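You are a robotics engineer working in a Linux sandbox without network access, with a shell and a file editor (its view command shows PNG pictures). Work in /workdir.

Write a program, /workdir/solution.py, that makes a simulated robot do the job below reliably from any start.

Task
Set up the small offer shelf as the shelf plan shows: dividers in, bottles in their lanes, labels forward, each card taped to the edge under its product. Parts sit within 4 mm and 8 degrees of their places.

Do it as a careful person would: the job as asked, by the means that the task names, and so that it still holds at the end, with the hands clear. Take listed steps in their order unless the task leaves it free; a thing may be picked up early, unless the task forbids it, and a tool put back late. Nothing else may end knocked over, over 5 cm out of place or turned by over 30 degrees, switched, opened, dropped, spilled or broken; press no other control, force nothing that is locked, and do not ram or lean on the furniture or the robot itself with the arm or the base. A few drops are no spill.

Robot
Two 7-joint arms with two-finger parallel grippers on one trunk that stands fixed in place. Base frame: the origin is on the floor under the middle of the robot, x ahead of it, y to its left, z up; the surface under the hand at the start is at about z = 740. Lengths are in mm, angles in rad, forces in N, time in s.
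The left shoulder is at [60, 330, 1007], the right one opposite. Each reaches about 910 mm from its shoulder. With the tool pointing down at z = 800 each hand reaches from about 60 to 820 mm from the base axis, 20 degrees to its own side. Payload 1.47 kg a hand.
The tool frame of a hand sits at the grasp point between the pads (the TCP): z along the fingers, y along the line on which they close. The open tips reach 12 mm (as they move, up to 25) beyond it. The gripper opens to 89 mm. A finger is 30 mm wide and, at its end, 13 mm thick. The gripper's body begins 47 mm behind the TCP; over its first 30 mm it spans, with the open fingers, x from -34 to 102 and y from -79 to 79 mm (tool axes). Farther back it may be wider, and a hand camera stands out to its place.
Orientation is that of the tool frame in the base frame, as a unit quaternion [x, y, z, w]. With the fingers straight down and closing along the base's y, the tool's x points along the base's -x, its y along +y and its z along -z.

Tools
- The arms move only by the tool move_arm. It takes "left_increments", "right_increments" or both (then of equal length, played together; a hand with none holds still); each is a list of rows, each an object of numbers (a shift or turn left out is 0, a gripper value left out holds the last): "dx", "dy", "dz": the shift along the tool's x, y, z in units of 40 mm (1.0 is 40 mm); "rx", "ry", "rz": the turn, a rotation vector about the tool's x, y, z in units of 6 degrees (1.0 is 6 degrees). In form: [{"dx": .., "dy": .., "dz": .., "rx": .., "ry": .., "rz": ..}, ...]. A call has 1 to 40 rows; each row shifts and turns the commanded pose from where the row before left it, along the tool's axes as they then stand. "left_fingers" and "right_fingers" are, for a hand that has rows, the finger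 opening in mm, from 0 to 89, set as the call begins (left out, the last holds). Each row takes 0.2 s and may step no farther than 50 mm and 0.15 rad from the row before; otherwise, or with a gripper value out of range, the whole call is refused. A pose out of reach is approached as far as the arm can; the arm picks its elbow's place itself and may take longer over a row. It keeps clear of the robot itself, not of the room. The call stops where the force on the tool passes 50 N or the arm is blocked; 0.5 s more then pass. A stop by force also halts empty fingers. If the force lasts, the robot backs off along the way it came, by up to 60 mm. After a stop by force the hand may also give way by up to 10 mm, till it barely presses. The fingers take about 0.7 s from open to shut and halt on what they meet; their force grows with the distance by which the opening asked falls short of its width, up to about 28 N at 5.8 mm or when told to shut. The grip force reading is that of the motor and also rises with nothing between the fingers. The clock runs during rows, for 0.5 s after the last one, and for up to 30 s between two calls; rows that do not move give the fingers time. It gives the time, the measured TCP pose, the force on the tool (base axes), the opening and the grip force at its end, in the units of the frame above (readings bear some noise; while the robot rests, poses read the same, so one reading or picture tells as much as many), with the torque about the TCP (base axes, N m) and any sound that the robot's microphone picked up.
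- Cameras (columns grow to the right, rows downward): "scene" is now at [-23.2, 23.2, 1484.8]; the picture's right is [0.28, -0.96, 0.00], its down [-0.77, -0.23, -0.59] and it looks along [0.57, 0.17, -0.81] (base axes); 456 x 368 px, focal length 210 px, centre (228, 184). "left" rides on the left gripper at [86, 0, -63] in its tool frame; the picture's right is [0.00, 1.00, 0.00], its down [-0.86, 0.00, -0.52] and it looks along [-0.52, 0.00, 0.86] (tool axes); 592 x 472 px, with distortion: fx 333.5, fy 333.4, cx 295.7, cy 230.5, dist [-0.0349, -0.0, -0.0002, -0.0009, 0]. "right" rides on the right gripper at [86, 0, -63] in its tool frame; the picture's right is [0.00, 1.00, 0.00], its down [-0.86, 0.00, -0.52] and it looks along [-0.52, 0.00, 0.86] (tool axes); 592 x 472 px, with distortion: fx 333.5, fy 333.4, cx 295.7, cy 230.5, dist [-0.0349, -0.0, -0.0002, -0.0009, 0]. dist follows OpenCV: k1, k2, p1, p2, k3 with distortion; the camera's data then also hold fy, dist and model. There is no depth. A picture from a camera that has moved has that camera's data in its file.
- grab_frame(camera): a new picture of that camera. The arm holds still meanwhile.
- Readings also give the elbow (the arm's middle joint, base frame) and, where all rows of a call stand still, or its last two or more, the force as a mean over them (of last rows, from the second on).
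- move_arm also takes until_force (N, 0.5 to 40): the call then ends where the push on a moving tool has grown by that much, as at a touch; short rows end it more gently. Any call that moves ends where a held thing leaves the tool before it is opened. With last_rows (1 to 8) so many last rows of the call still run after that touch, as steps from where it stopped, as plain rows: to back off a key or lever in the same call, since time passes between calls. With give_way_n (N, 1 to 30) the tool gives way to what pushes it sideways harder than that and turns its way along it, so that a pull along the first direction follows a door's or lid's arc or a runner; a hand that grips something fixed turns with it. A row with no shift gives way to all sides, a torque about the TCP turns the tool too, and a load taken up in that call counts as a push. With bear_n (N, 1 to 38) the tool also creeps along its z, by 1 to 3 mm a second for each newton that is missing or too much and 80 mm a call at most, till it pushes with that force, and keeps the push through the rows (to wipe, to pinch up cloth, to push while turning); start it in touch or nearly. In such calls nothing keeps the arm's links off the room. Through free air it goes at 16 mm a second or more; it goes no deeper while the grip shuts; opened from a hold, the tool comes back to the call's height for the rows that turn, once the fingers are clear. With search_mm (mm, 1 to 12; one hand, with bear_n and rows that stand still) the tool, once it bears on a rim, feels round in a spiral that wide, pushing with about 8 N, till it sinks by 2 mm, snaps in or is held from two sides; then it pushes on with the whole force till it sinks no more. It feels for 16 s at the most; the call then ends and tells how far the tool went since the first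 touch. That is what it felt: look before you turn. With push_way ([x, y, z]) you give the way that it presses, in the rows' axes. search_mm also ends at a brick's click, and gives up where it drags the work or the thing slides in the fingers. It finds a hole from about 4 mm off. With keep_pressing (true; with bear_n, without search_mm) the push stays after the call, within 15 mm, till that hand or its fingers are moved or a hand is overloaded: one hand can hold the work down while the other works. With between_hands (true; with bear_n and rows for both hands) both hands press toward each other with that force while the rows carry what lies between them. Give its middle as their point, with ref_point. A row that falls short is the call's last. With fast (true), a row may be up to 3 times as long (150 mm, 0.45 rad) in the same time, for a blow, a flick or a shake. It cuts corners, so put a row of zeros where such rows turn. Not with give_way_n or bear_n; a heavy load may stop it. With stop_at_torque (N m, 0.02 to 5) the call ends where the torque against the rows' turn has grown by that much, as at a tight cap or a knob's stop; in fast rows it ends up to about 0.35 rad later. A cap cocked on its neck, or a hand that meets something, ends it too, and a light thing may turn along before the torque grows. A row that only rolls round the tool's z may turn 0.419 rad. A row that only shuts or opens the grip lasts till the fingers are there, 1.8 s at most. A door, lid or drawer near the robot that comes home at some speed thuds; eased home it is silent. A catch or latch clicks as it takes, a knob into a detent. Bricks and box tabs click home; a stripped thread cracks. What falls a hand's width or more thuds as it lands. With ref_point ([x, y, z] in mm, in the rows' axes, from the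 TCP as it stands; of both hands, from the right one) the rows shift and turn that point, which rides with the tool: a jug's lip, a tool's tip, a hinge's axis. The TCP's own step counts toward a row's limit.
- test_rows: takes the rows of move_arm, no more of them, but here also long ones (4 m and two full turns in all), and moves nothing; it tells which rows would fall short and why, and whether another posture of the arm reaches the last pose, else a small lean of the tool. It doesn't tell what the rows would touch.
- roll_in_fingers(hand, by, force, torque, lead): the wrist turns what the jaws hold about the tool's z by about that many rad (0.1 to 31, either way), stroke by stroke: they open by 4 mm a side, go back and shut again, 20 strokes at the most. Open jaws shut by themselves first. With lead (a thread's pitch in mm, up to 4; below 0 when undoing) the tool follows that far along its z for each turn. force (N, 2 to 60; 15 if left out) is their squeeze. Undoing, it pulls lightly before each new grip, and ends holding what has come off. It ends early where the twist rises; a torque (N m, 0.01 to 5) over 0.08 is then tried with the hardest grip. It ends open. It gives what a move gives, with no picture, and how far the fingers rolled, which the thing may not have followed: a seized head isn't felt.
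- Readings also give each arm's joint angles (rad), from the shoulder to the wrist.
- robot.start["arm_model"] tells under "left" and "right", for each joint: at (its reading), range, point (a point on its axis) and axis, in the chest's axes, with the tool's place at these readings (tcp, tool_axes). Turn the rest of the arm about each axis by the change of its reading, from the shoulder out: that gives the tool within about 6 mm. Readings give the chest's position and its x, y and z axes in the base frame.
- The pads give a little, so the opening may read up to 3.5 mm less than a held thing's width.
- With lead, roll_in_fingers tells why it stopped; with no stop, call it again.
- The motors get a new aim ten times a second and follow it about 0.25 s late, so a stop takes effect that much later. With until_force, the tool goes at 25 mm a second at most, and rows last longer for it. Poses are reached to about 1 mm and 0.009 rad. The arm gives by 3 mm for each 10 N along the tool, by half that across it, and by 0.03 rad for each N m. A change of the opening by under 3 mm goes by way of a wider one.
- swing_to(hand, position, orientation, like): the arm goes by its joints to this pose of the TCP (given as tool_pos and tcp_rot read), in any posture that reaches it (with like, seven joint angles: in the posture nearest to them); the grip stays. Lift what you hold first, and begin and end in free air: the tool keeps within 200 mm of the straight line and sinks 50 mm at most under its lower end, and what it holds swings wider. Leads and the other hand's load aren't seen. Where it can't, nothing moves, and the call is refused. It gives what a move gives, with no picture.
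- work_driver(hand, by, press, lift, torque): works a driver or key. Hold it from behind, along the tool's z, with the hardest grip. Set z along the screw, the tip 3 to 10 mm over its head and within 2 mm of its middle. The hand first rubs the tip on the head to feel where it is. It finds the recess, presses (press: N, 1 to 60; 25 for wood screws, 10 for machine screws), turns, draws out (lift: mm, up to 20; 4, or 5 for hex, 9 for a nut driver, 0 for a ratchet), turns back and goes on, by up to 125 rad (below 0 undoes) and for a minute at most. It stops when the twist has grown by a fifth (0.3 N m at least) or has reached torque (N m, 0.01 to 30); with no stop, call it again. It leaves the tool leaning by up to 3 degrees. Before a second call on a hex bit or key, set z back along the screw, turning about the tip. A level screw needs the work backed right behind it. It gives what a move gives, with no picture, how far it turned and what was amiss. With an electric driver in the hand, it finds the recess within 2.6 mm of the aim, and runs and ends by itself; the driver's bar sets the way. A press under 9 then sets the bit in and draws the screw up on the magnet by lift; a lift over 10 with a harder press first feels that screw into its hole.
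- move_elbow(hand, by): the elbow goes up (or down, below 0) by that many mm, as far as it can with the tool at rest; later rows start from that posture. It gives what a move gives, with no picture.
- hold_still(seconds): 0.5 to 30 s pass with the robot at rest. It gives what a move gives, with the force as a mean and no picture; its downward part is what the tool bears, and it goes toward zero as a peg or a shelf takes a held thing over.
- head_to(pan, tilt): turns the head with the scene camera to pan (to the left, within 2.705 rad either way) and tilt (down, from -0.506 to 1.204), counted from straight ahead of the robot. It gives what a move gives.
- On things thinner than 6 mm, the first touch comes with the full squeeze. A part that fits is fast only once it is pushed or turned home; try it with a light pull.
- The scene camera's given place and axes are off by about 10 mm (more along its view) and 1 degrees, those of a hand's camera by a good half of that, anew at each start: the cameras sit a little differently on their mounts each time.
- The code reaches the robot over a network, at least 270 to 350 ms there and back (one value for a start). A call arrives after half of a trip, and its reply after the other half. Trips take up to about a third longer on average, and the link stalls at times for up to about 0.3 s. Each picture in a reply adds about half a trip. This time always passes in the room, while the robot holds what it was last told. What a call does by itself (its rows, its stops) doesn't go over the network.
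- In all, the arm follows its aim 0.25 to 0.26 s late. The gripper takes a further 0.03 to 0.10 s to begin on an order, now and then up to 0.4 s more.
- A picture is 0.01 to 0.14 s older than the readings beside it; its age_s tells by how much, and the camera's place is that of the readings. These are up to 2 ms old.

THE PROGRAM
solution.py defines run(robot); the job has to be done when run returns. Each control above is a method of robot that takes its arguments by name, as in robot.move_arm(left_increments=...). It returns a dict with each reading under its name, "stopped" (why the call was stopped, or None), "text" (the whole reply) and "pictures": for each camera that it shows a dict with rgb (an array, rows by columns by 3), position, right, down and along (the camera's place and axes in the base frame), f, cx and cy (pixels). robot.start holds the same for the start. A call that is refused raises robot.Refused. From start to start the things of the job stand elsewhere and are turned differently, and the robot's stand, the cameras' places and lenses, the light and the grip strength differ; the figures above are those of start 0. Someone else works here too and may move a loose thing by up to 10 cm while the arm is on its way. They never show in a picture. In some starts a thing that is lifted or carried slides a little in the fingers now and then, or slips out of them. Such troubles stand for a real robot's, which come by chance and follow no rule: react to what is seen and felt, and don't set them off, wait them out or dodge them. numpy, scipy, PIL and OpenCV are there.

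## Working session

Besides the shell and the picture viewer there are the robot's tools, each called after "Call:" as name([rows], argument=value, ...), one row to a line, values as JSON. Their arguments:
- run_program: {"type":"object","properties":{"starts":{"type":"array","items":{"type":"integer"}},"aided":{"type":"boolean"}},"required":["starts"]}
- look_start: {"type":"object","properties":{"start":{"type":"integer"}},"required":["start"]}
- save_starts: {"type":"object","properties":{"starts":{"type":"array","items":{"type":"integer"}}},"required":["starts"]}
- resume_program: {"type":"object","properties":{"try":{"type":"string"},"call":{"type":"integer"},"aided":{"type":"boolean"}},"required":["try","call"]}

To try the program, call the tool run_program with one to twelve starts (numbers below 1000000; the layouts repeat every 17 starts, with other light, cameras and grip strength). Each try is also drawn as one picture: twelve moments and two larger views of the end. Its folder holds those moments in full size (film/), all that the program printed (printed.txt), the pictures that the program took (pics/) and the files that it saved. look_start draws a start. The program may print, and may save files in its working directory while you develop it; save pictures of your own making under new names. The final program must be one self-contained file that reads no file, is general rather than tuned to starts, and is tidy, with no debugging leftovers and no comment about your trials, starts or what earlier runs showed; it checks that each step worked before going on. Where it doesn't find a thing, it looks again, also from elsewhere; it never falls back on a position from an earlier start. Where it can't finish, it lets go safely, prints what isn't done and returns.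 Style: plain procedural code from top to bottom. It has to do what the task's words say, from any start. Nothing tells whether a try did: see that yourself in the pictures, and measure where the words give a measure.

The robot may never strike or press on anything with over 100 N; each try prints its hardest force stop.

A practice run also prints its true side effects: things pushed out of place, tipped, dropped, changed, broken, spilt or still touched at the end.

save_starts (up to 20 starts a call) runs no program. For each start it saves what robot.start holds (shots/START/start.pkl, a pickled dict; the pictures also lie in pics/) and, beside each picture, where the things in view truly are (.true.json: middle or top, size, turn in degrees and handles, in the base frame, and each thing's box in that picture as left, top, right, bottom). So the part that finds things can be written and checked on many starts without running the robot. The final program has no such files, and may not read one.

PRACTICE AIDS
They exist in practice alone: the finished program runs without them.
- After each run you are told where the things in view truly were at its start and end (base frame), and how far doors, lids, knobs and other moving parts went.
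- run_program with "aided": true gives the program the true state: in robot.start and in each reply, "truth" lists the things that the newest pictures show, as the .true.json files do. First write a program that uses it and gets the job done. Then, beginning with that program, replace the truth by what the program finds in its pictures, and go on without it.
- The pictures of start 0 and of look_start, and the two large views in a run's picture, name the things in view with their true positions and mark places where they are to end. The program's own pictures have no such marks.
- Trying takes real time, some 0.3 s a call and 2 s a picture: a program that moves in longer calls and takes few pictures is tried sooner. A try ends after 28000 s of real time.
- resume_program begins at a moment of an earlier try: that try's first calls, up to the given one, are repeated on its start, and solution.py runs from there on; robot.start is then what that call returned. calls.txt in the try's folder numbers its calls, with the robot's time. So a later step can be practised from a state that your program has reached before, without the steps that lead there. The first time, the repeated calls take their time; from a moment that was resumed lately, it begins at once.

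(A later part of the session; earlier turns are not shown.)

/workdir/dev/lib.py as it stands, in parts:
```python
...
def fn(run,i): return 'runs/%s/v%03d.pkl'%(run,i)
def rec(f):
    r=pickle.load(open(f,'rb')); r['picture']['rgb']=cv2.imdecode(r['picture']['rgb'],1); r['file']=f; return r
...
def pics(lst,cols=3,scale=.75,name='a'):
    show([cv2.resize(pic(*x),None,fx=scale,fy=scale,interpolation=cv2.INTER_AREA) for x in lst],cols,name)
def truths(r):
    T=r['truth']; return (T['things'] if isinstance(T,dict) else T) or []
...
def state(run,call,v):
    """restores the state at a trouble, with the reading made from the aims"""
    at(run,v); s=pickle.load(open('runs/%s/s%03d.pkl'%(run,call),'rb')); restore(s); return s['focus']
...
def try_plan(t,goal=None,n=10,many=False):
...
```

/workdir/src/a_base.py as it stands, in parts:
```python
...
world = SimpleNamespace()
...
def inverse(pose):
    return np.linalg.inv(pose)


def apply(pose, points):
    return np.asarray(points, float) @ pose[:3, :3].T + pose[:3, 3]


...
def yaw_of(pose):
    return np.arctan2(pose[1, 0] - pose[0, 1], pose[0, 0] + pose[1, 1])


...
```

View /workdir/runs/026_start42/film.png

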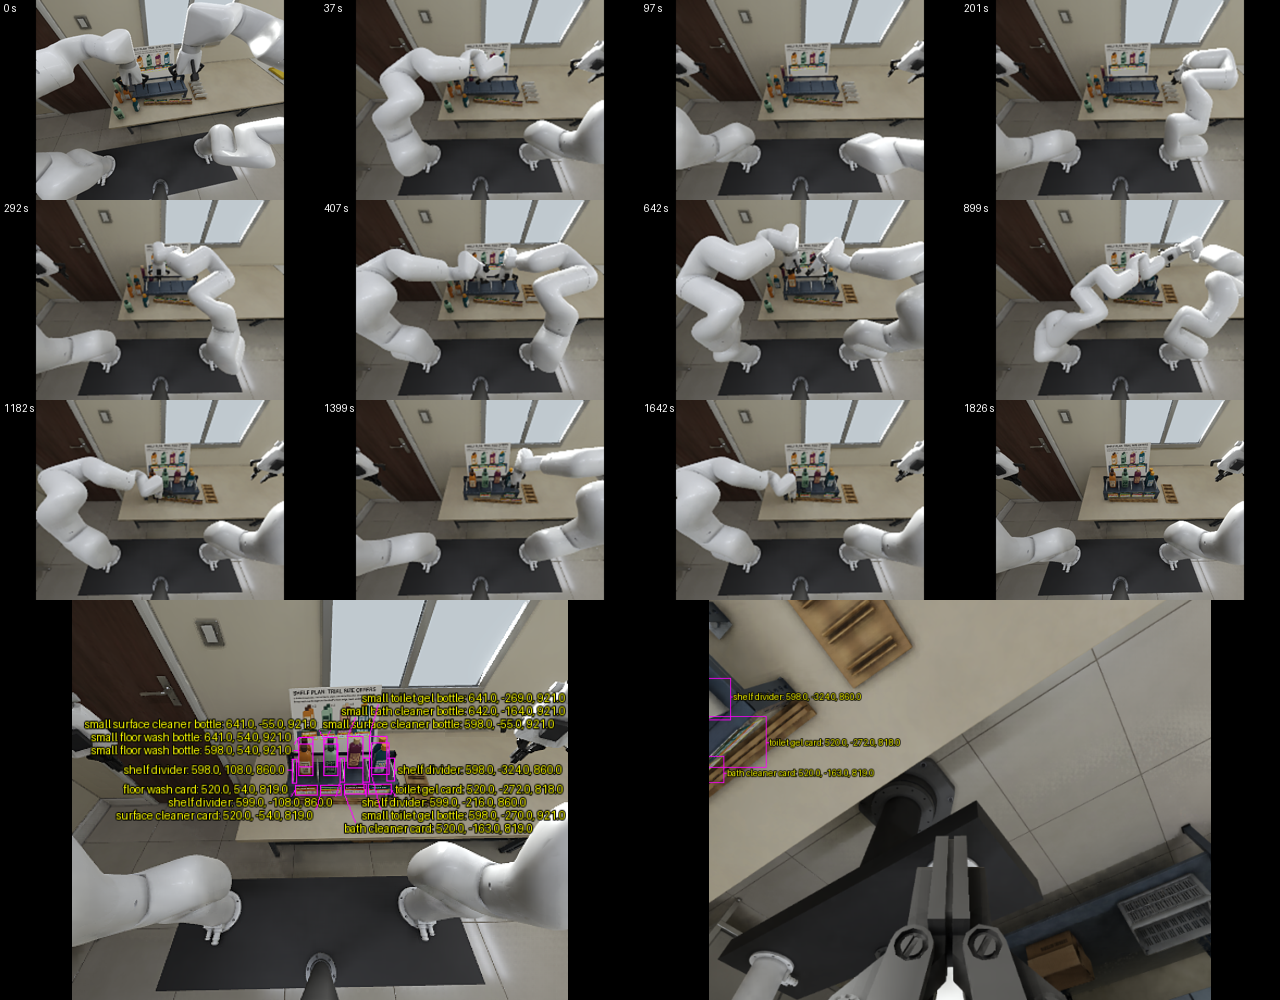

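```bash
cd /workdir; export OMP_NUM_THREADS=1 OPENBLAS_NUM_THREADS=1; cat > /tmp/a.py <<'E'
exec(open('/workdir/dev/lib.py').read())
for run,c,v in (('026_start42',172,57),('026_start42',377,123),('026_start38',308,104)):
    t=state(run,c,v)
    print('plan',apply(inverse(world.shelf),world.plan[:3,3]),np.degrees(yaw_of(world.plan)), np.degrees(yaw_of(t.pose)))
    try_plan(t,n=8); try_plan(t,n=8,many=True)
pics([('026_start42',57),('026_start42',123),('026_start42',124)],3,.7)
E
python3 /tmp/a.py; sed -n 540,665p runs/026_start42/moves.txt | cut -c1-220
```

```text
plan [257.7  13.8   0. ] 4.600469002530421 64.14636223958898
bath cleaner bottle [176.8 180.3 -28.2] tilt 0 legs 21 5.2s
   2.49 left 27 [ -1.1   2.  156.5] [ 0.1 -0.2 -1. ] (array([45., 54.,  0.]), 0) True False 9.8s
   2.50 left 27 [ -1.1   2.  156.5] [ 0.1 -0.2 -1. ] (array([45., 54.,  0.]), 0) True False 9.5s
   2.50 left 27 [ -1.1   2.  156.5] [ 0.1 -0.2 -1. ] (array([45., 54.,  0.]), 0) True False 9.6s
   2.51 left 27 [ -1.1   2.  156.5] [ 0.1 -0.2 -1. ] (array([45., 54.,  0.]), 0) True False 10.1s
   2.51 left 27 [ -1.1   2.  156.5] [ 0.1 -0.2 -1. ] (array([45., 54.,  0.]), 0) True False 10.2s
   2.67 left 27 [ -1.1   2.  156.5] [ 0.1 -0.2 -1. ] (array([ 45., 162.,   0.]), 0) True False 9.9s
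   2.67 left 27 [ -1.1   2.  156.5] [ 0.1 -0.2 -1. ] (array([45., 54.,  0.]), 0) True False 10.6s
   2.70 left 27 [ -1.1   2.  156.5] [ 0.1 -0.2 -1. ] (array([ 45., 162.,   0.]), 0) True False 9.5s
bath cleaner bottle [176.8 180.3 -28.2] tilt 0 legs 41 12.6s
   2.49 left 27 [ -1.1   2.  156.5] [ 0.1 -0.2 -1. ] (array([45., 54.,  0.]), 0) True False 10.3s
   2.50 left 27 [ -1.1   2.  156.5] [ 0.1 -0.2 -1. ] (array([45., 54.,  0.]), 0) True False 10.6s
   2.50 left 27 [ -1.1   2.  156.5] [ 0.1 -0.2 -1. ] (array([45., 54.,  0.]), 0) True False 10.3s
   2.51 left 27 [ -1.1   2.  156.5] [ 0.1 -0.2 -1. ] (array([45., 54.,  0.]), 0) True False 9.9s
   2.51 left 27 [ -1.1   2.  156.5] [ 0.1 -0.2 -1. ] (array([45., 54.,  0.]), 0) True False 9.8s
   2.67 left 27 [ -0.7   1.1 159.4] [ 0.2 -0.4 -0.9] (array([121., -54.,   0.]), 0) True False 10.0s
   2.67 left 27 [ -1.1   2.  156.5] [ 0.1 -0.2 -1. ] (array([ 45., 162.,   0.]), 0) True False 9.5s
   2.67 left 27 [ -1.1   2.  156.5] [ 0.1 -0.2 -1. ] (array([45., 54.,  0.]), 0) True False 10.4s
plan [257.7  13.8   0. ] 4.600469002530421 64.78779788990303
bath cleaner bottle [177.  180.2 -28.3] tilt 0 legs 0 1.6s
bath cleaner bottle [177.  180.2 -28.3] tilt 0 legs 0 4.7s
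plan [ 253.8 -127.6    0. ] 15.624628702129321 -162.0044922425279
bath cleaner bottle [-59.9 338.3 -28.4] tilt 0 legs 14 2.0s
   0.75 left 27 [ -6.3  -1.7 156.4] [ 0.5  0.1 -0.9] (array([ 77., -54.,   0.]), 0) True True 0.6s
bath cleaner bottle [-59.9 338.3 -28.4] tilt 0 legs 39 6.6s
   0.75 left 27 [ -6.3  -1.7 156.4] [ 0.5  0.1 -0.9] (array([ 77., -54.,   0.]), 0) True True 0.5s
425 move_arm t=1244.2 l 2 [489.  -54.2 845.5] w 0.0 F [0.4, -0.3, 0.6] q [0.6, 0.4, 0.2, 2.0, -0.8, 0.5, -0.2]  
426 move_arm t=1246.0 l 5 [488.5 -25.3 844.8] w 0.0 F [0.2, 0.8, -0.2] q [0.6, 0.3, 0.2, 2.1, -0.8, 0.5, -0.2]  
427 move_arm t=1249.0 l 19 [500.1 -25.4 844.5] w 0.0 F [-2.1, 0.2, 0.4] q [0.5, 0.3, 0.2, 2.1, -0.8, 0.5, -0.2] stopped in row 10 (left hand): the force on the tool changed by as much as was asked; the commanded pose now
428 move_arm t=1250.4 l 3 [488.2 -25.5 845.1] w 0.0 F [-0.4, -0.4, 0.2] q [0.5, 0.3, 0.2, 2.1, -0.8, 0.5, -0.2]  
429 move_arm t=1252.6 l 7 [489.2 -84.6 845.5] w 0.0 F [-0.1, 0.8, 0.0] q [0.6, 0.4, 0.2, 1.9, -0.7, 0.6, -0.2]  
430 move_arm t=1255.5 l 18 [500.4 -84.  845.7] w 0.0 F [-1.1, 0.6, 0.0] q [0.6, 0.4, 0.2, 1.9, -0.7, 0.6, -0.2] stopped in row 10 (left hand): the force on the tool changed by as much as was asked; the commanded pose now
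431 move_arm t=1256.8 l 2 [488.5 -83.8 844.7] w 0.0 F [-1.1, -0.8, -0.4] q [0.6, 0.4, 0.2, 2.0, -0.8, 0.6, -0.1]  
432 move_arm t=1258.8 l 6 [457.8 -83.6 908.1] w 0.0 F [0.0, -0.2, -0.1] q [0.6, 0.3, 0.3, 2.0, -0.6, 0.7, -0.2]  
## MOVE toilet gel card [-35.02  -4.06 -34.61] -> [  -0.8 -162.     6.8]
433 move_arm t=1264.5 l 23 [ 375.5  561.9 1126.3] w 0.0 F [0.7, 0.6, -0.3] q [-0.1, -0.3, -0.4, 1.9, -0.1, 1.6, 0.1]  
434 move_arm t=1272.1 r 32 [ 423.7 -136.8  895.6] w 39.0 F [0.4, -0.1, 0.7] q [0.6, -0.3, -0.1, 2.7, 0.3, 0.3, -2.4]  
435 pic v140 right ['look_from', 'look_at_face', 'view_face']
## v140 confirm toilet gel card 0.63 [63 84 27] [ 65 101 101] d [-0.09 -0.1  -0.  ] [ 0.01 -0.36  0.36] mid [ 487.63 -113.67  777.77]
## v140 confirm toilet gel card 0.56 [60] [98] d [ 5.81 -3.7  -0.  ] [ 0.01 -0.47  2.06] mid [ 493.06 -118.03  778.05]
436 move_arm t=1283.8 r 15 [ 479.2 -117.2  887.8] w 24.5 F [0.2, -0.1, 0.5] q [0.4, 0.0, 0.1, 2.3, -0.1, 0.7, -0.9]  
437 pic v141 right ['take', 'move_thing', 'move_thing']
## v141 confirm toilet gel card 0.62 [58 48] [101  60] d [3.28 2.43 0.12] [ 0.02 -4.26 -0.13] mid [ 498.91 -116.15  778.56]
438 move_arm t=1288.6 r 5 [ 487.9 -115.4  840.4] w 24.5 F [0.2, 0.4, -0.2] q [0.4, 0.1, 0.1, 2.3, -0.3, 0.5, -0.8]  
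439 move_arm t=1290.5 r 5 [ 489.7 -116.6  827.9] w 24.5 F [-0.5, -0.1, -0.4] q [0.4, 0.2, 0.1, 2.3, -0.3, 0.5, -0.7]  
440 move_arm t=1291.9 r 3 [ 490.9 -114.6  829.1] w 24.1 F [-3.2, -0.7, -1.3] q [0.4, 0.2, 0.1, 2.3, -0.3, 0.5, -0.8]  
441 move_arm t=1293.4 r 3 [ 490.5 -114.6  829.9] w 24.1 F [-1.8, -0.4, 0.1] q [0.4, 0.2, 0.1, 2.3, -0.3, 0.5, -0.7]  
442 move_arm t=1294.8 r 3 [ 491.3 -115.2  830.2] w 24.1 F [-2.3, 0.7, 0.5] q [0.4, 0.2, 0.1, 2.3, -0.3, 0.5, -0.8]  
443 move_arm t=1296.4 r 3 [ 490.5 -115.4  829.6] w 24.1 F [-1.9, -0.4, 0.2] q [0.4, 0.2, 0.1, 2.3, -0.3, 0.5, -0.7]  
444 move_arm t=1298.3 r 3 [ 491.  -115.2  830.4] w 1.0 F [0.2, 0.4, 2.6] q [0.4, 0.2, 0.1, 2.3, -0.3, 0.5, -0.7]  
445 move_arm t=1300.4 r 6 [ 490.7 -116.1  857.9] w 0.7 F [-0.6, 0.2, 0.8] q [0.4, 0.1, 0.1, 2.3, -0.3, 0.6, -0.8]  
446 move_arm t=1304.7 r 16 [ 507.7 -271.2  954.9] w 0.7 F [-0.2, -0.1, -0.1] q [0.2, -0.0, -0.1, 2.1, -0.0, 1.1, -1.4]  
447 move_arm t=1313.7 l 38 [ 374.5 -206.5  968.8] w 0.0 F [0.1, -0.1, -0.6] q [0.9, 0.2, 0.2, 2.0, -0.7, 0.5, -1.6]  
448 pic v142 left ['look_from', 'look_at_face', 'set_down']
449 pic v143 right ['watch', 'set_down', 'deliver']
450 pic v144 left ['watch', 'set_down', 'deliver']
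## v144 load toilet gel card 0.73 [35 67] [59 71] d [0.48 2.63 0.47] [-0.25  0.74 -0.7 ] mid [ 507.74 -269.13  903.03]
451 move_arm t=1319.2 r 11 [ 512.8 -274.9  884.1] w 0.7 F [0.7, -0.4, 0.0] q [0.2, 0.1, -0.1, 2.2, -0.0, 0.8, -1.5]  
452 move_arm t=1320.7 r 3 [ 513.9 -273.6  884.7] w 0.7 F [-0.5, 0.2, 1.4] q [0.2, 0.1, -0.1, 2.2, 0.0, 0.8, -1.5]  
453 move_arm t=1322.2 r 3 [ 514.1 -273.4  884.7] w 0.7 F [-1.0, 0.2, 0.1] q [0.2, 0.1, -0.1, 2.2, -0.0, 0.8, -1.5]  
454 pic v145 right ['watch', 'stick_card', 'set_down']
455 pic v146 left ['watch', 'stick_card', 'set_down']
## v146 load toilet gel card 0.74 [50 87] [ 57 117] d [-0.01 -0.43  0.37] [-0.2   0.24 -0.22] mid [ 514.44 -271.64  833.11]
456 move_arm t=1326.0 r 4 [ 513.5 -274.3  873.8] w 0.7 F [-0.8, 0.5, 0.1] q [0.2, 0.1, -0.1, 2.2, 0.0, 0.8, -1.5]  
457 move_arm t=1327.5 r 3 [ 513.5 -273.4  874.2] w 0.7 F [-0.3, 1.3, 0.1] q [0.2, 0.1, -0.1, 2.2, 0.0, 0.8, -1.5]  
458 pic v147 right ['watch', 'stick_card', 'set_down']
459 pic v148 left ['watch', 'stick_card', 'set_down']
## v148 load toilet gel card 0.69 [50 77] [ 57 118] d [-0.01  0.22 -0.23] [0.09 0.01 0.03] mid [ 514.17 -270.56  822.41]
460 move_arm t=1341.7 r 3 [ 514.3 -272.9  871.3] w 0.7 F [-0.1, 0.6, 0.3] q [0.2, 0.1, -0.1, 2.2, 0.0, 0.8, -1.5]  
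461 move_arm t=1343.2 r 3 [ 514.4 -274.3  871.2] w 0.7 F [-0.1, -0.5, 0.7] q [0.2, 0.1, -0.1, 2.2, 0.0, 0.8, -1.5]  
462 move_arm t=1344.6 r 3 [ 514.4 -274.2  871.2] w 0.7 F [-0.5, 0.0, -0.1] q [0.2, 0.1, -0.1, 2.2, 0.0, 0.8, -1.5]  
463 move_arm t=1347.3 r 13 [ 519.2 -273.6  870.3] w 1.4 F [-1.1, 0.9, 0.0] q [0.2, 0.1, -0.1, 2.2, 0.0, 0.8, -1.5] stopped in row 9 (right hand): the force on the tool changed by as much as was asked; the commanded pose 
464 move_arm t=1349.4 r 6 [ 519.5 -273.7  869.9] w 1.4 F [-7.1, -0.1, 0.4] q [0.2, 0.1, -0.1, 2.2, 0.0, 0.8, -1.5]  
## press [-7.1, -0.1, 0.4] -0.28
465 move_arm t=1351.0 r 4 [ 519.5 -273.7  869.9] w 1.4 F [-6.2, 0.2, 0.9] q [0.2, 0.1, -0.1, 2.2, 0.0, 0.8, -1.5]  
## press [-6.2, 0.2, 0.9] -0.14
466 move_arm t=1352.7 r 4 [ 519.5 -273.7  869.9] w 1.4 F [-6.5, -0.6, 2.3] q [0.2, 0.1, -0.1, 2.2, 0.0, 0.8, -1.5]  
## press [-6.5, -0.6, 2.3] -0.1
467 move_arm t=1354.3 r 4 [ 519.3 -273.7  869.9] w 1.4 F [-2.7, -0.1, -1.5] q [0.2, 0.1, -0.1, 2.2, 0.0, 0.8, -1.5]  
468 move_arm t=1355.8 r 2 [ 520.6 -273.5  871.5] w 13.0 F [-0.3, 0.4, -0.6] q [0.2, 0.1, -0.1, 2.2, 0.0, 0.8, -1.5]  
469 move_arm t=1358.3 r 8 [ 519.1 -273.6  931.2] w 13.0 F [0.1, 0.4, -0.2] q [0.2, 0.0, -0.1, 2.2, -0.0, 1.0, -1.4]  
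470 move_arm t=1359.7 r 2 [ 519.1 -273.6  931.1] w 0.0 F [-0.7, 0.2, 0.1] q [0.2, 0.0, -0.1, 2.2, -0.0, 1.0, -1.4]  
471 pic v149 right ['watch', 'set_down', 'deliver']
472 pic v150 left ['watch', 'set_down', 'deliver']
## v150 confirm toilet gel card 0.78 [ 39 100] [ 42 126] d [ 0.15 -0.73 -0.75] [ 0.42 -1.15  0.34] mid [ 520.71 -272.04  817.34]
## TROUBLE the tape of the toilet gel card cannot be pressed home
## MOVE floor wash card [ -49.79 -115.31  -34.66] -> [ -0.8 162.    6.8]
473 move_arm t=1399.2 l 38 [ 374.3  560.  1126.7] w 0.0 F [-0.1, 0.0, 0.5] q [-0.2, -0.3, -0.4, 1.9, -0.1, 1.5, 0.1]  
474 move_arm t=1402.9 r 13 [ 412.4 -218.5  900.9] w 0.0 F [0.4, 0.1, 0.6] q [0.3, -0.5, -0.0, 2.8, -0.1, 0.5, -2.2]  
475 pic v151 right ['look_from', 'look_at_face', 'view_face']
## v151 confirm floor wash card 0.69 [96 68 27] [99 70 98] d [ 0.28 -0.2  -0.09] [-0.02  0.02 -0.53] mid [ 472.87 -225.05  777.63]
## v151 confirm floor wash card 0.41 [44] [97] d [ 1.69 -0.52 -0.  ] [-0.   -1.64  1.82] mid [ 475.14 -225.66  777.83]
## TROUBLE the floor wash card is not where it was
476 move_arm t=1410.9 r 8 [ 393.3 -223.5  957.2] w 0.0 F [-0.7, 0.0, 0.0] q [0.4, -0.7, -0.0, 2.8, -0.1, 0.7, -2.2]  
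477 move_arm t=1413.1 r 7 [ 392.9 -222.9 1042.7] w 0.0 F [0.8, 0.3, 0.6] q [0.4, -0.7, -0.0, 2.5, -0.1, 1.0, -2.2]  
478 move_arm t=1416.5 r 12 [ 360.  -266.7  993.4] w 0.0 F [0.5, 0.3, 1.3] q [0.3, -1.0, -0.4, 2.9, 0.3, 0.8, -2.1]  
479 pic v152 right ['look_from', 'look', 'look_round']
480 move_arm t=1420.5 r 12 [ 483.3 -182.6 1063.3] w 0.0 F [-0.7, 0.0, 0.1] q [0.3, -0.2, -0.1, 2.0, 0.2, 1.2, -1.1]  
481 pic v153 right ['look_from', 'look', 'look_round']
482 move_arm t=1425.0 r 14 [ 458.2 -325.3 1047.6] w 0.0 F [0.6, -0.1, -0.2] q [0.1, -0.5, -0.3, 2.5, 0.6, 1.0, -0.9]  
483 pic v154 right ['look_from', 'look', 'look_round']
## v154 review divider 0.91 [70 45 66] [74 48 67] d [-0.29  0.5   0.05] [-0.    0.08  0.15] mid [ 599.22 -109.82  859.9 ]
## v154 review divider 0.88 [60 39 44] [65 41 46] d [ 0.21 -0.57  0.13] [0.01 0.11 0.22] mid [ 598.13 -325.45  860.38]
## v154 review divider 0.86 [48  0 36] [50  0 38] d [-0.64  0.68  0.09] [0.01 0.11 0.24] mid [598.14  -1.77 859.98]
## v154 review divider 0.90 [34 84 41] [35 88 44] d [ 0.32 -0.07 -0.07] [-0.   -0.06  0.07] mid [ 599.75 -217.35  860.2 ]
## v154 review divider 0.72 [ 0  0 33] [ 0  0 36] d [ 0.79 -0.84 -0.  ] [-0.    0.01 -0.53] mid [598.06 106.1  859.87]
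## v154 review floor wash bottle 0.59 [26  0  0] [34  0  0] d [ 0.77 -0.45  0.  ] [0.   0.   0.72] mid [643.2   53.31 920.57]
## v154 review surface cleaner bottle 0.83 [106  61  54] [130  63  63] d [-0.09 -1.12 -0.06] [ 0.01 -0.03 -0.82] mid [599.07 -56.03 920.82]
## v154 review bath cleaner bottle 0.83 [123 132  40] [134 156  57] d [ 0.61 -0.95  0.23] [0.01 0.   0.04] mid [ 643.06 -164.83  920.65]
## v154 review toilet gel bottle 0.78 [139 108 103] [166 142 133] d [-0.49 -0.75  0.5 ] [-0.05  0.07  0.81] mid [ 598.56 -271.87  920.8 ]
## v154 review floor wash bottle 0.67 [14  0 23] [19  0 26] d [-1.23 -2.8   0.  ] [0.   0.   0.28] mid [597.83  50.39 920.96]
## v154 review surface cleaner bottle 0.78 [28 25  8] [32 26 10] d [ 1.02 -0.3   0.  ] [-0.   -0.   -3.31] mid [643.27 -55.99 920.52]
## v154 review bath cleaner bottle 0.00 [0 0 0] [0 0 0] d [-0.  0. -0.] [ 0.  0. -0.] mid [698.27  70.29 815.68]
## v154 review toilet gel bottle 0.81 [36 71 25] [42 81 29] d [-0.06 -0.27  0.09] [0.   0.03 0.27] mid [ 641.94 -270.46  920.75]
## v154 review surface cleaner card 0.88 [121  52  37] [126  53  50] d [-0.75 -0.99  0.07] [-0.01  0.77 -0.35] mid [520.28 -56.09 818.67]
## v154 review bath cleaner card 0.15 [0 0 6] [ 0  0 30] d [-0.62  3.57  0.  ] [ 0.   -0.02  3.09] mid [ 456.67 -331.71  777.99]
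## v154 review toilet gel card 0.78 [60 43 45] [84 48 48] d [ 0.11 -1.07 -0.25] [-0.   -0.85  0.47] mid [ 521.3  -273.12  817.1 ]
## locate v154 floor wash card 0.71 0.42 ([491.4, -242.3, 778.0], 1)
## MOVE bath cleaner card [ -64.71 -225.97  -34.35] -> [ -0.8 -54.    6.8]
484 move_arm t=1458.5 r 23 [ 397.6 -329.4  900.2] w 0.0 F [0.0, -0.4, 0.0] q [0.3, -0.6, -0.3, 2.9, -0.2, 0.5, -2.4]  
485 pic v155 right ['look_from', 'look_at_face', 'view_face']
## v155 confirm bath cleaner card 0.67 [91 47] [99 97] d [-0.55  0.36  0.03] [-0.03 -1.16  0.86] mid [ 456.86 -335.    778.04]
## TROUBLE the bath cleaner card is not where it was
486 move_arm t=1464.2 r 8 [ 378.1 -334.5  957.2] w 0.0 F [-0.1, -1.3, -0.5] q [0.2, -0.8, -0.3, 2.8, -0.2, 0.8, -2.4]  
487 move_arm t=1466.5 r 7 [ 377.6 -334.9 1043.5] w 0.0 F [-0.6, -0.4, 0.5] q [0.2, -0.9, -0.2, 2.6, -0.1, 1.1, -2.4]  
488 move_arm t=1470.2 r 14 [ 335.8 -377.1  988.3] w 0.0 F [-0.1, -0.2, 0.4] q [0.0, -1.1, -0.7, 2.9, 0.2, 1.0, -2.2]  
489 pic v156 right ['look_from', 'look', 'look_round']
490 swing_to t=1472.6 r 0 [ 335.9 -376.8  988.5] w 0.0 F [0.1, 1.0, -0.8] q [-0.6, -0.8, -0.1, 2.8, 0.7, 1.2, -2.7]  
491 move_arm t=1476.0 r 12 [ 458.9 -289.  1063.8] w 0.0 F [0.7, 0.9, 0.0] q [-0.8, -0.5, 0.6, 2.2, 0.5, 1.3, -1.4]  
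492 pic v157 right ['look_from', 'look', 'look_round']
493 swing_to t=1478.7 r 0 [ 459.1 -289.  1063.5] w 0.0 F [0.5, 0.1, 0.6] q [0.0, -0.4, 0.0, 2.2, 0.2, 1.1, -1.1]  
494 move_arm t=1482.2 r 13 [ 439.3 -425.6 1051.5] w 0.0 F [-0.4, 0.2, -0.6] q [-0.2, -0.5, -0.3, 2.4, 0.5, 1.0, -0.8]  
495 pic v158 right ['look_from', 'look', 'look_round']
## v158 review divider 0.86 [28  0 62] [32  0 63] d [-0.27  0.63  0.05] [-0.01  0.01 -0.2 ] mid [ 599.09 -109.76  859.91]
## v158 review divider 0.92 [34 54 72] [34 54 75] d [ 0.26 -0.06  0.03] [ 0.01 -0.08 -0.  ] mid [ 598.64 -325.59  860.27]
## v158 review divider 0.78 [ 0  0 38] [ 0  0 39] d [-0.16  0.87  0.  ] [-0.   -0.   -0.18] mid [597.96  -1.24 859.89]
## v158 review divider 0.86 [68 41 36] [71 48 40] d [ 0.46 -0.33 -0.01] [-0.   -0.01  0.22] mid [ 599.49 -217.47  860.26]
## v158 review divider 0.00 [0 0 0] [0 0 0] d [ 0. -0.  0.] [ 0.  0. -0.] mid [598.9  106.89 859.88]
## v158 review floor wash bottle 0.00 [0 0 0] [0 0 0] d [0. 0. 0.] [0. 0. 0.] mid [642.41  53.75 920.57]
## v158 review surface cleaner bottle 0.68 [ 0  0 47] [ 0  0 59] d [-0.25 -2.02  0.01] [ 0.    0.01 -1.  ] mid [598.96 -56.91 920.89]
## v158 review bath cleaner bottle 0.76 [106   0   3] [124   0   9] d [ 1.97 -0.82 -0.09] [-0.02 -0.01 -0.14] mid [ 644.4  -164.64  920.33]
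## v158 review toilet gel bottle 0.79 [128 129  74] [149 163  98] d [-0.38 -0.44  0.47] [0.01 0.06 1.06] mid [ 598.66 -271.63  920.76]
## v158 review floor wash bottle 0.41 [0 0 7] [0 0 7] d [-0.56  0.1  -0.  ] [-0.   -0.    0.05] mid [598.51  53.29 920.95]
## v158 review surface cleaner bottle 0.42 [0 0 8] [0 0 9] d [0.28 0.48 0.  ] [ 0.    0.   -1.02] mid [642.54 -55.21 920.51]
## v158 review bath cleaner bottle 0.00 [0 0 0] [0 0 0] d [-0.  0. -0.] [ 0.  0. -0.] mid [698.27  70.29 815.68]
## v158 review toilet gel bottle 0.75 [22 65 19] [37 69 25] d [ 0.19 -0.14  0.08] [ 0.01  0.01 -0.67] mid [ 642.18 -270.34  920.74]
## v158 review floor wash card 0.77 [84 25 21] [101  28  30] d [ 0.39  0.06 -0.02] [-0.   -1.03 -0.33] mid [ 492.41 -242.32  777.99]
## v158 review surface cleaner card 0.63 [15  0 32] [16  0 49] d [-0.47 -1.24 -0.02] [ 0.   -0.08 -0.48] mid [521.04 -56.33 818.59]
## v158 review toilet gel card 0.82 [98 52 47] [126  53  52] d [ 0.28 -0.93 -0.11] [-0.02  1.39  0.33] mid [ 520.21 -272.97  817.23]
## locate v158 bath cleaner card 0.78 0.44 ([484.1, -337.1, 778.0], 1)
## MOVE floor wash card [ -30.24 -132.95  -34.36] -> [ -0.8 162.    6.8]
496 move_arm t=1512.7 r 25 [ 424.6 -308.5  875.6] w 0.0 F [0.7, -0.5, -0.2] q [-0.4, -0.4, 0.2, 2.8, 1.1, 0.7, 1.6]  
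```

View /workdir/pics/a.png

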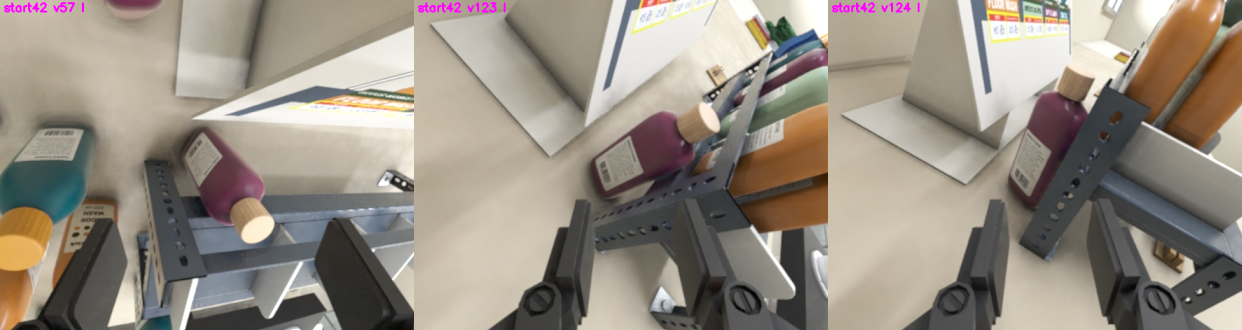

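```bash
cd /workdir; export OMP_NUM_THREADS=1 OPENBLAS_NUM_THREADS=1; cat > /tmp/a.py <<'E'
exec(open('/workdir/dev/lib.py').read())
run='026_start42'
for i in range(126,170):
    r=rec(fn(run,i)); print(i,r['call'],r['tag'][1:3],[(t['name'][:5],t['centre'],t['yaw']) for t in truths(r) if 'card' in t['name'] and t['centre'][2]<790])
E
python3 /tmp/a.py; sed -n 493,540p runs/026_start42/moves.txt | cut -c1-180
```

```text
126 383 ['look_from', 'look_at_face'] [('floor', [471.0, -224.0, 778.0], -98.0), ('surfa', [502.0, -2.0, 778.0], -98.0), ('bath ', [456.0, -335.0, 778.0], -98.0)]
127 385 ['look_from', 'look_at_face'] [('floor', [471.0, -224.0, 778.0], -98.0), ('surfa', [502.0, -2.0, 778.0], -98.0), ('bath ', [456.0, -335.0, 778.0], -98.0)]
128 387 ['look_from', 'look_at_face'] [('floor', [471.0, -224.0, 778.0], -98.0), ('surfa', [502.0, -2.0, 778.0], -98.0), ('bath ', [456.0, -335.0, 778.0], -98.0)]
129 389 ['look_from', 'look_at_face'] [('floor', [471.0, -224.0, 778.0], -98.0), ('surfa', [502.0, -2.0, 778.0], -98.0), ('bath ', [456.0, -335.0, 778.0], -98.0)]
130 392 ['take', 'move_thing'] [('floor', [471.0, -224.0, 778.0], -98.0), ('surfa', [502.0, -2.0, 778.0], -98.0), ('bath ', [456.0, -335.0, 778.0], -98.0)]
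131 399 ['look_from', 'look_at_face'] [('floor', [491.0, -224.0, 778.0], -96.0), ('bath ', [480.0, -335.0, 778.0], -96.0)]
132 400 ['watch', 'set_down'] [('floor', [491.0, -224.0, 778.0], -96.0), ('bath ', [480.0, -335.0, 778.0], -96.0)]
133 401 ['watch', 'set_down'] [('floor', [491.0, -224.0, 778.0], -96.0), ('bath ', [480.0, -335.0, 778.0], -96.0)]
134 403 ['watch', 'stick_card'] [('floor', [491.0, -224.0, 778.0], -96.0), ('bath ', [480.0, -335.0, 778.0], -96.0)]
135 404 ['watch', 'stick_card'] [('floor', [491.0, -224.0, 778.0], -96.0), ('bath ', [480.0, -335.0, 778.0], -96.0)]
136 406 ['watch', 'stick_card'] [('floor', [491.0, -224.0, 778.0], -96.0), ('bath ', [480.0, -335.0, 778.0], -96.0)]
137 407 ['watch', 'stick_card'] [('floor', [491.0, -224.0, 778.0], -96.0), ('bath ', [480.0, -335.0, 778.0], -96.0)]
138 419 ['watch', 'set_down'] [('floor', [491.0, -224.0, 778.0], -96.0), ('bath ', [480.0, -335.0, 778.0], -96.0)]
139 420 ['watch', 'set_down'] [('floor', [491.0, -224.0, 778.0], -96.0), ('bath ', [480.0, -335.0, 778.0], -96.0)]
140 435 ['look_from', 'look_at_face'] [('floor', [491.0, -224.0, 778.0], -96.0), ('bath ', [480.0, -335.0, 778.0], -96.0)]
141 437 ['take', 'move_thing'] [('floor', [491.0, -224.0, 778.0], -96.0), ('bath ', [480.0, -335.0, 778.0], -96.0)]
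142 448 ['look_from', 'look_at_face'] [('floor', [491.0, -241.0, 778.0], -96.0), ('bath ', [483.0, -336.0, 778.0], -96.0)]
143 449 ['watch', 'set_down'] [('floor', [491.0, -241.0, 778.0], -96.0), ('bath ', [483.0, -336.0, 778.0], -96.0)]
144 450 ['watch', 'set_down'] [('floor', [491.0, -241.0, 778.0], -96.0), ('bath ', [483.0, -336.0, 778.0], -96.0)]
145 454 ['watch', 'stick_card'] [('floor', [491.0, -241.0, 778.0], -96.0), ('bath ', [483.0, -336.0, 778.0], -96.0)]
146 455 ['watch', 'stick_card'] [('floor', [491.0, -241.0, 778.0], -96.0), ('bath ', [483.0, -336.0, 778.0], -96.0)]
147 458 ['watch', 'stick_card'] [('floor', [491.0, -241.0, 778.0], -96.0), ('bath ', [483.0, -336.0, 778.0], -96.0)]
148 459 ['watch', 'stick_card'] [('floor', [491.0, -241.0, 778.0], -96.0), ('bath ', [483.0, -336.0, 778.0], -96.0)]
149 471 ['watch', 'set_down'] [('floor', [491.0, -241.0, 778.0], -96.0), ('bath ', [483.0, -336.0, 778.0], -96.0)]
150 472 ['watch', 'set_down'] [('floor', [491.0, -241.0, 778.0], -96.0), ('bath ', [483.0, -336.0, 778.0], -96.0)]
151 475 ['look_from', 'look_at_face'] [('floor', [491.0, -241.0, 778.0], -96.0), ('bath ', [483.0, -336.0, 778.0], -96.0)]
152 479 ['look_from', 'look'] [('floor', [491.0, -241.0, 778.0], -96.0), ('bath ', [483.0, -336.0, 778.0], -96.0)]
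153 481 ['look_from', 'look'] [('floor', [491.0, -241.0, 778.0], -96.0), ('bath ', [483.0, -336.0, 778.0], -96.0)]
154 483 ['look_from', 'look'] [('floor', [491.0, -241.0, 778.0], -96.0), ('bath ', [483.0, -336.0, 778.0], -96.0)]
155 485 ['look_from', 'look_at_face'] [('floor', [491.0, -241.0, 778.0], -96.0), ('bath ', [483.0, -336.0, 778.0], -96.0)]
156 489 ['look_from', 'look'] [('floor', [491.0, -241.0, 778.0], -96.0), ('bath ', [483.0, -336.0, 778.0], -96.0)]
157 492 ['look_from', 'look'] [('floor', [491.0, -241.0, 778.0], -96.0), ('bath ', [483.0, -336.0, 778.0], -96.0)]
158 495 ['look_from', 'look'] [('floor', [491.0, -241.0, 778.0], -96.0), ('bath ', [483.0, -336.0, 778.0], -96.0)]
159 497 ['look_from', 'look_at_face'] [('floor', [491.0, -241.0, 778.0], -96.0), ('bath ', [483.0, -336.0, 778.0], -96.0)]
160 500 ['take', 'move_thing'] [('floor', [491.0, -241.0, 778.0], -96.0), ('bath ', [483.0, -336.0, 778.0], -96.0)]
161 509 ['look_from', 'look_at_face'] [('bath ', [496.0, -337.0, 778.0], -96.0)]
162 510 ['watch', 'set_down'] [('bath ', [496.0, -337.0, 778.0], -96.0)]
163 511 ['watch', 'set_down'] [('bath ', [496.0, -337.0, 778.0], -96.0)]
164 514 ['watch', 'stick_card'] [('bath ', [496.0, -337.0, 778.0], -96.0)]
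165 515 ['watch', 'stick_card'] [('bath ', [496.0, -337.0, 778.0], -96.0)]
166 519 ['watch', 'stick_card'] [('bath ', [496.0, -337.0, 778.0], -96.0)]
167 520 ['watch', 'stick_card'] [('bath ', [496.0, -337.0, 778.0], -96.0)]
168 532 ['watch', 'set_down'] [('bath ', [496.0, -337.0, 778.0], -96.0)]
169 533 ['watch', 'set_down'] [('bath ', [496.0, -337.0, 778.0], -96.0)]
## MOVE surface cleaner card [-19.51 107.27 -34.56] -> [-0.8 54.   6.8]
388 move_arm t=1154.9 l 30 [449.8  35.6 900.4] w 39.9 F [-0.1, -0.1, -0.7] q [-0.3, -0.0, 0.9, 2.4, 0.4, 0.5, -2.8]  
389 pic v129 left ['look_from', 'look_at_face', 'view_face']
390 swing_to t=1157.7 l 0 [450.   35.3 900.3] w 39.9 F [0.6, -1.1, 0.2] q [0.3, -0.0, 0.4, 2.4, 0.3, 0.5, -2.8]  
## v129 confirm surface cleaner card 0.91 [97 90 97] [101 101 101] d [-0.3   0.17 -0.09] [-0.01 -0.48  0.04] mid [502.89  -2.05 777.73]
391 move_arm t=1169.2 l 17 [470.    3.  883.6] w 11.5 F [-0.2, 0.0, 0.0] q [0.4, 0.1, 0.3, 2.3, -0.6, 0.5, -0.5]  
392 pic v130 left ['take', 'move_thing', 'move_thing']
## v130 confirm surface cleaner card 0.85 [90 97 79] [101 101 101] d [-0.17  0.    0.08] [ 0.   -0.24  0.11] mid [502.85  -2.04 777.81]
393 move_arm t=1176.1 l 5 [488.2   0.5 839.1] w 11.5 F [-0.2, 0.3, -0.5] q [0.4, 0.3, 0.2, 2.2, -0.7, 0.4, -0.4]  
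394 move_arm t=1177.9 l 5 [493.   -0.9 828.3] w 11.5 F [0.2, 0.3, 0.1] q [0.5, 0.3, 0.2, 2.2, -0.8, 0.4, -0.4]  
395 move_arm t=1179.4 l 2 [492.8  -0.9 828.3] w 2.1 F [-0.4, 0.4, -0.3] q [0.5, 0.3, 0.2, 2.2, -0.8, 0.4, -0.4]  
396 move_arm t=1181.4 l 6 [493.   -0.5 855.9] w 1.0 F [0.1, 0.6, -0.4] q [0.4, 0.2, 0.3, 2.2, -0.7, 0.4, -0.5]  
397 move_arm t=1185.4 l 15 [507.6 -56.2 955.2] w 0.8 F [-0.3, 0.5, 1.7] q [0.4, 0.4, 0.4, 1.5, -0.2, 1.2, -0.8]  
398 move_arm t=1194.3 r 38 [ 376.  -118.6  969.9] w 39.0 F [-0.2, -0.4, 0.1] q [0.6, -0.7, -0.1, 2.9, -0.1, 0.3, -2.6]  
399 pic v131 right ['look_from', 'look_at_face', 'set_down']
400 pic v132 left ['watch', 'set_down', 'deliver']
401 pic v133 right ['watch', 'set_down', 'deliver']
## v133 load surface cleaner card 0.92 [55 91] [57 92] d [ 1.01 -0.42 -1.28] [-0.17 -0.1   0.17] mid [508.57 -56.2  902.94]
402 move_arm t=1199.9 l 11 [513.1 -55.4 886.2] w 0.8 F [0.0, -0.2, 0.6] q [0.4, 0.5, 0.3, 1.6, -0.2, 1.1, -0.7]  
403 pic v134 left ['watch', 'stick_card', 'set_down']
404 pic v135 right ['watch', 'stick_card', 'set_down']
## v135 load surface cleaner card 0.77 [ 32 109] [ 57 117] d [ 0.2  -0.16 -0.16] [ 0.1  -0.08  0.2 ] mid [514.41 -55.82 833.79]
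405 move_arm t=1203.5 l 4 [513.  -54.8 875.7] w 0.8 F [1.0, -0.2, 1.3] q [0.4, 0.5, 0.3, 1.6, -0.2, 1.0, -0.8]  
406 pic v136 left ['watch', 'stick_card', 'set_down']
407 pic v137 right ['watch', 'stick_card', 'set_down']
## v137 load surface cleaner card 0.82 [ 40 106] [ 58 111] d [ 0.02 -0.3   0.08] [0.36 0.39 0.42] mid [514.03 -55.25 823.37]
408 move_arm t=1206.9 l 3 [514.2 -54.9 871.7] w 0.8 F [-1.1, -0.1, -0.5] q [0.4, 0.5, 0.3, 1.6, -0.2, 1.0, -0.8]  
409 move_arm t=1208.4 l 3 [514.1 -54.8 871.8] w 0.8 F [0.5, 0.0, -0.1] q [0.4, 0.5, 0.3, 1.6, -0.2, 1.0, -0.8]  
410 move_arm t=1211.1 l 13 [519.3 -54.8 871.2] w 1.1 F [-1.3, 1.2, -0.5] q [0.4, 0.5, 0.3, 1.6, -0.2, 1.0, -0.8] stopped in row 9 (left hand): the force on the tool changed by as m
411 move_arm t=1213.1 l 6 [519.4 -54.8 871.2] w 1.1 F [-5.1, 2.1, 0.8] q [0.4, 0.5, 0.3, 1.6, -0.2, 1.0, -0.8]  
## press [-5.1, 2.1, 0.8] 0.25
412 move_arm t=1214.8 l 4 [519.5 -54.9 871.2] w 1.1 F [-5.9, 2.5, 2.4] q [0.4, 0.6, 0.3, 1.6, -0.2, 1.0, -0.8]  
## press [-5.9, 2.5, 2.4] 0.13
413 move_arm t=1216.5 l 4 [519.5 -54.9 871.2] w 1.1 F [-4.6, 1.3, 1.7] q [0.4, 0.5, 0.3, 1.6, -0.2, 1.0, -0.8]  
## press [-4.6, 1.3, 1.7] 0.12
414 move_arm t=1218.1 l 4 [519.4 -54.9 871.2] w 1.1 F [-3.8, 1.3, 0.7] q [0.4, 0.5, 0.3, 1.6, -0.2, 1.0, -0.7]  
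415 move_arm t=1219.7 l 4 [519.3 -54.9 871.2] w 1.1 F [-2.9, -0.2, 0.6] q [0.4, 0.5, 0.3, 1.6, -0.2, 1.0, -0.7]  
416 move_arm t=1221.2 l 2 [520.8 -54.7 871.7] w 12.5 F [0.7, 0.7, -0.1] q [0.4, 0.5, 0.3, 1.6, -0.2, 1.0, -0.7]  
417 move_arm t=1223.5 l 7 [520.  -54.7 932.1] w 12.5 F [-0.7, 0.0, -0.2] q [0.4, 0.5, 0.3, 1.5, -0.2, 1.2, -0.8]  
418 move_arm t=1224.9 l 2 [520.  -54.6 931.9] w 0.0 F [0.9, -0.1, -0.3] q [0.4, 0.5, 0.4, 1.5, -0.2, 1.2, -0.8]  
419 pic v138 left ['watch', 'set_down', 'deliver']
420 pic v139 right ['watch', 'set_down', 'deliver']
## v139 confirm surface cleaner card 0.89 [ 33 114] [ 33 123] d [ 0.6   0.89 -0.29] [-0.64 -0.41 -0.56] mid [521.46 -55.09 818.59]
421 move_arm t=1235.4 r 38 [ 379.6 -559.8 1129.3] w 39.0 F [0.5, -0.1, 0.2] q [-0.6, -0.3, -0.1, 1.8, -0.0, 1.6, -0.0]  
422 move_arm t=1237.8 l 7 [463.7 -53.5 900.6] w 0.0 F [-0.4, -0.1, -0.5] q [0.6, 0.2, 0.3, 2.1, -0.6, 0.6, -0.3]  
423 move_arm t=1240.0 l 7 [487.6 -54.5 845.3] w 0.0 F [0.0, -0.7, -0.5] q [0.6, 0.4, 0.2, 2.0, -0.8, 0.5, -0.2]  
424 move_arm t=1243.0 l 19 [500.1 -55.1 844.9] w 0.0 F [-1.3, 1.0, 0.4] q [0.6, 0.4, 0.2, 2.0, -0.7, 0.6, -0.2] stopped in row 11 (left hand): the force on the tool changed by as m
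425 move_arm t=1244.2 l 2 [489.  -54.2 845.5] w 0.0 F [0.4, -0.3, 0.6] q [0.6, 0.4, 0.2, 2.0, -0.8, 0.5, -0.2]  
```

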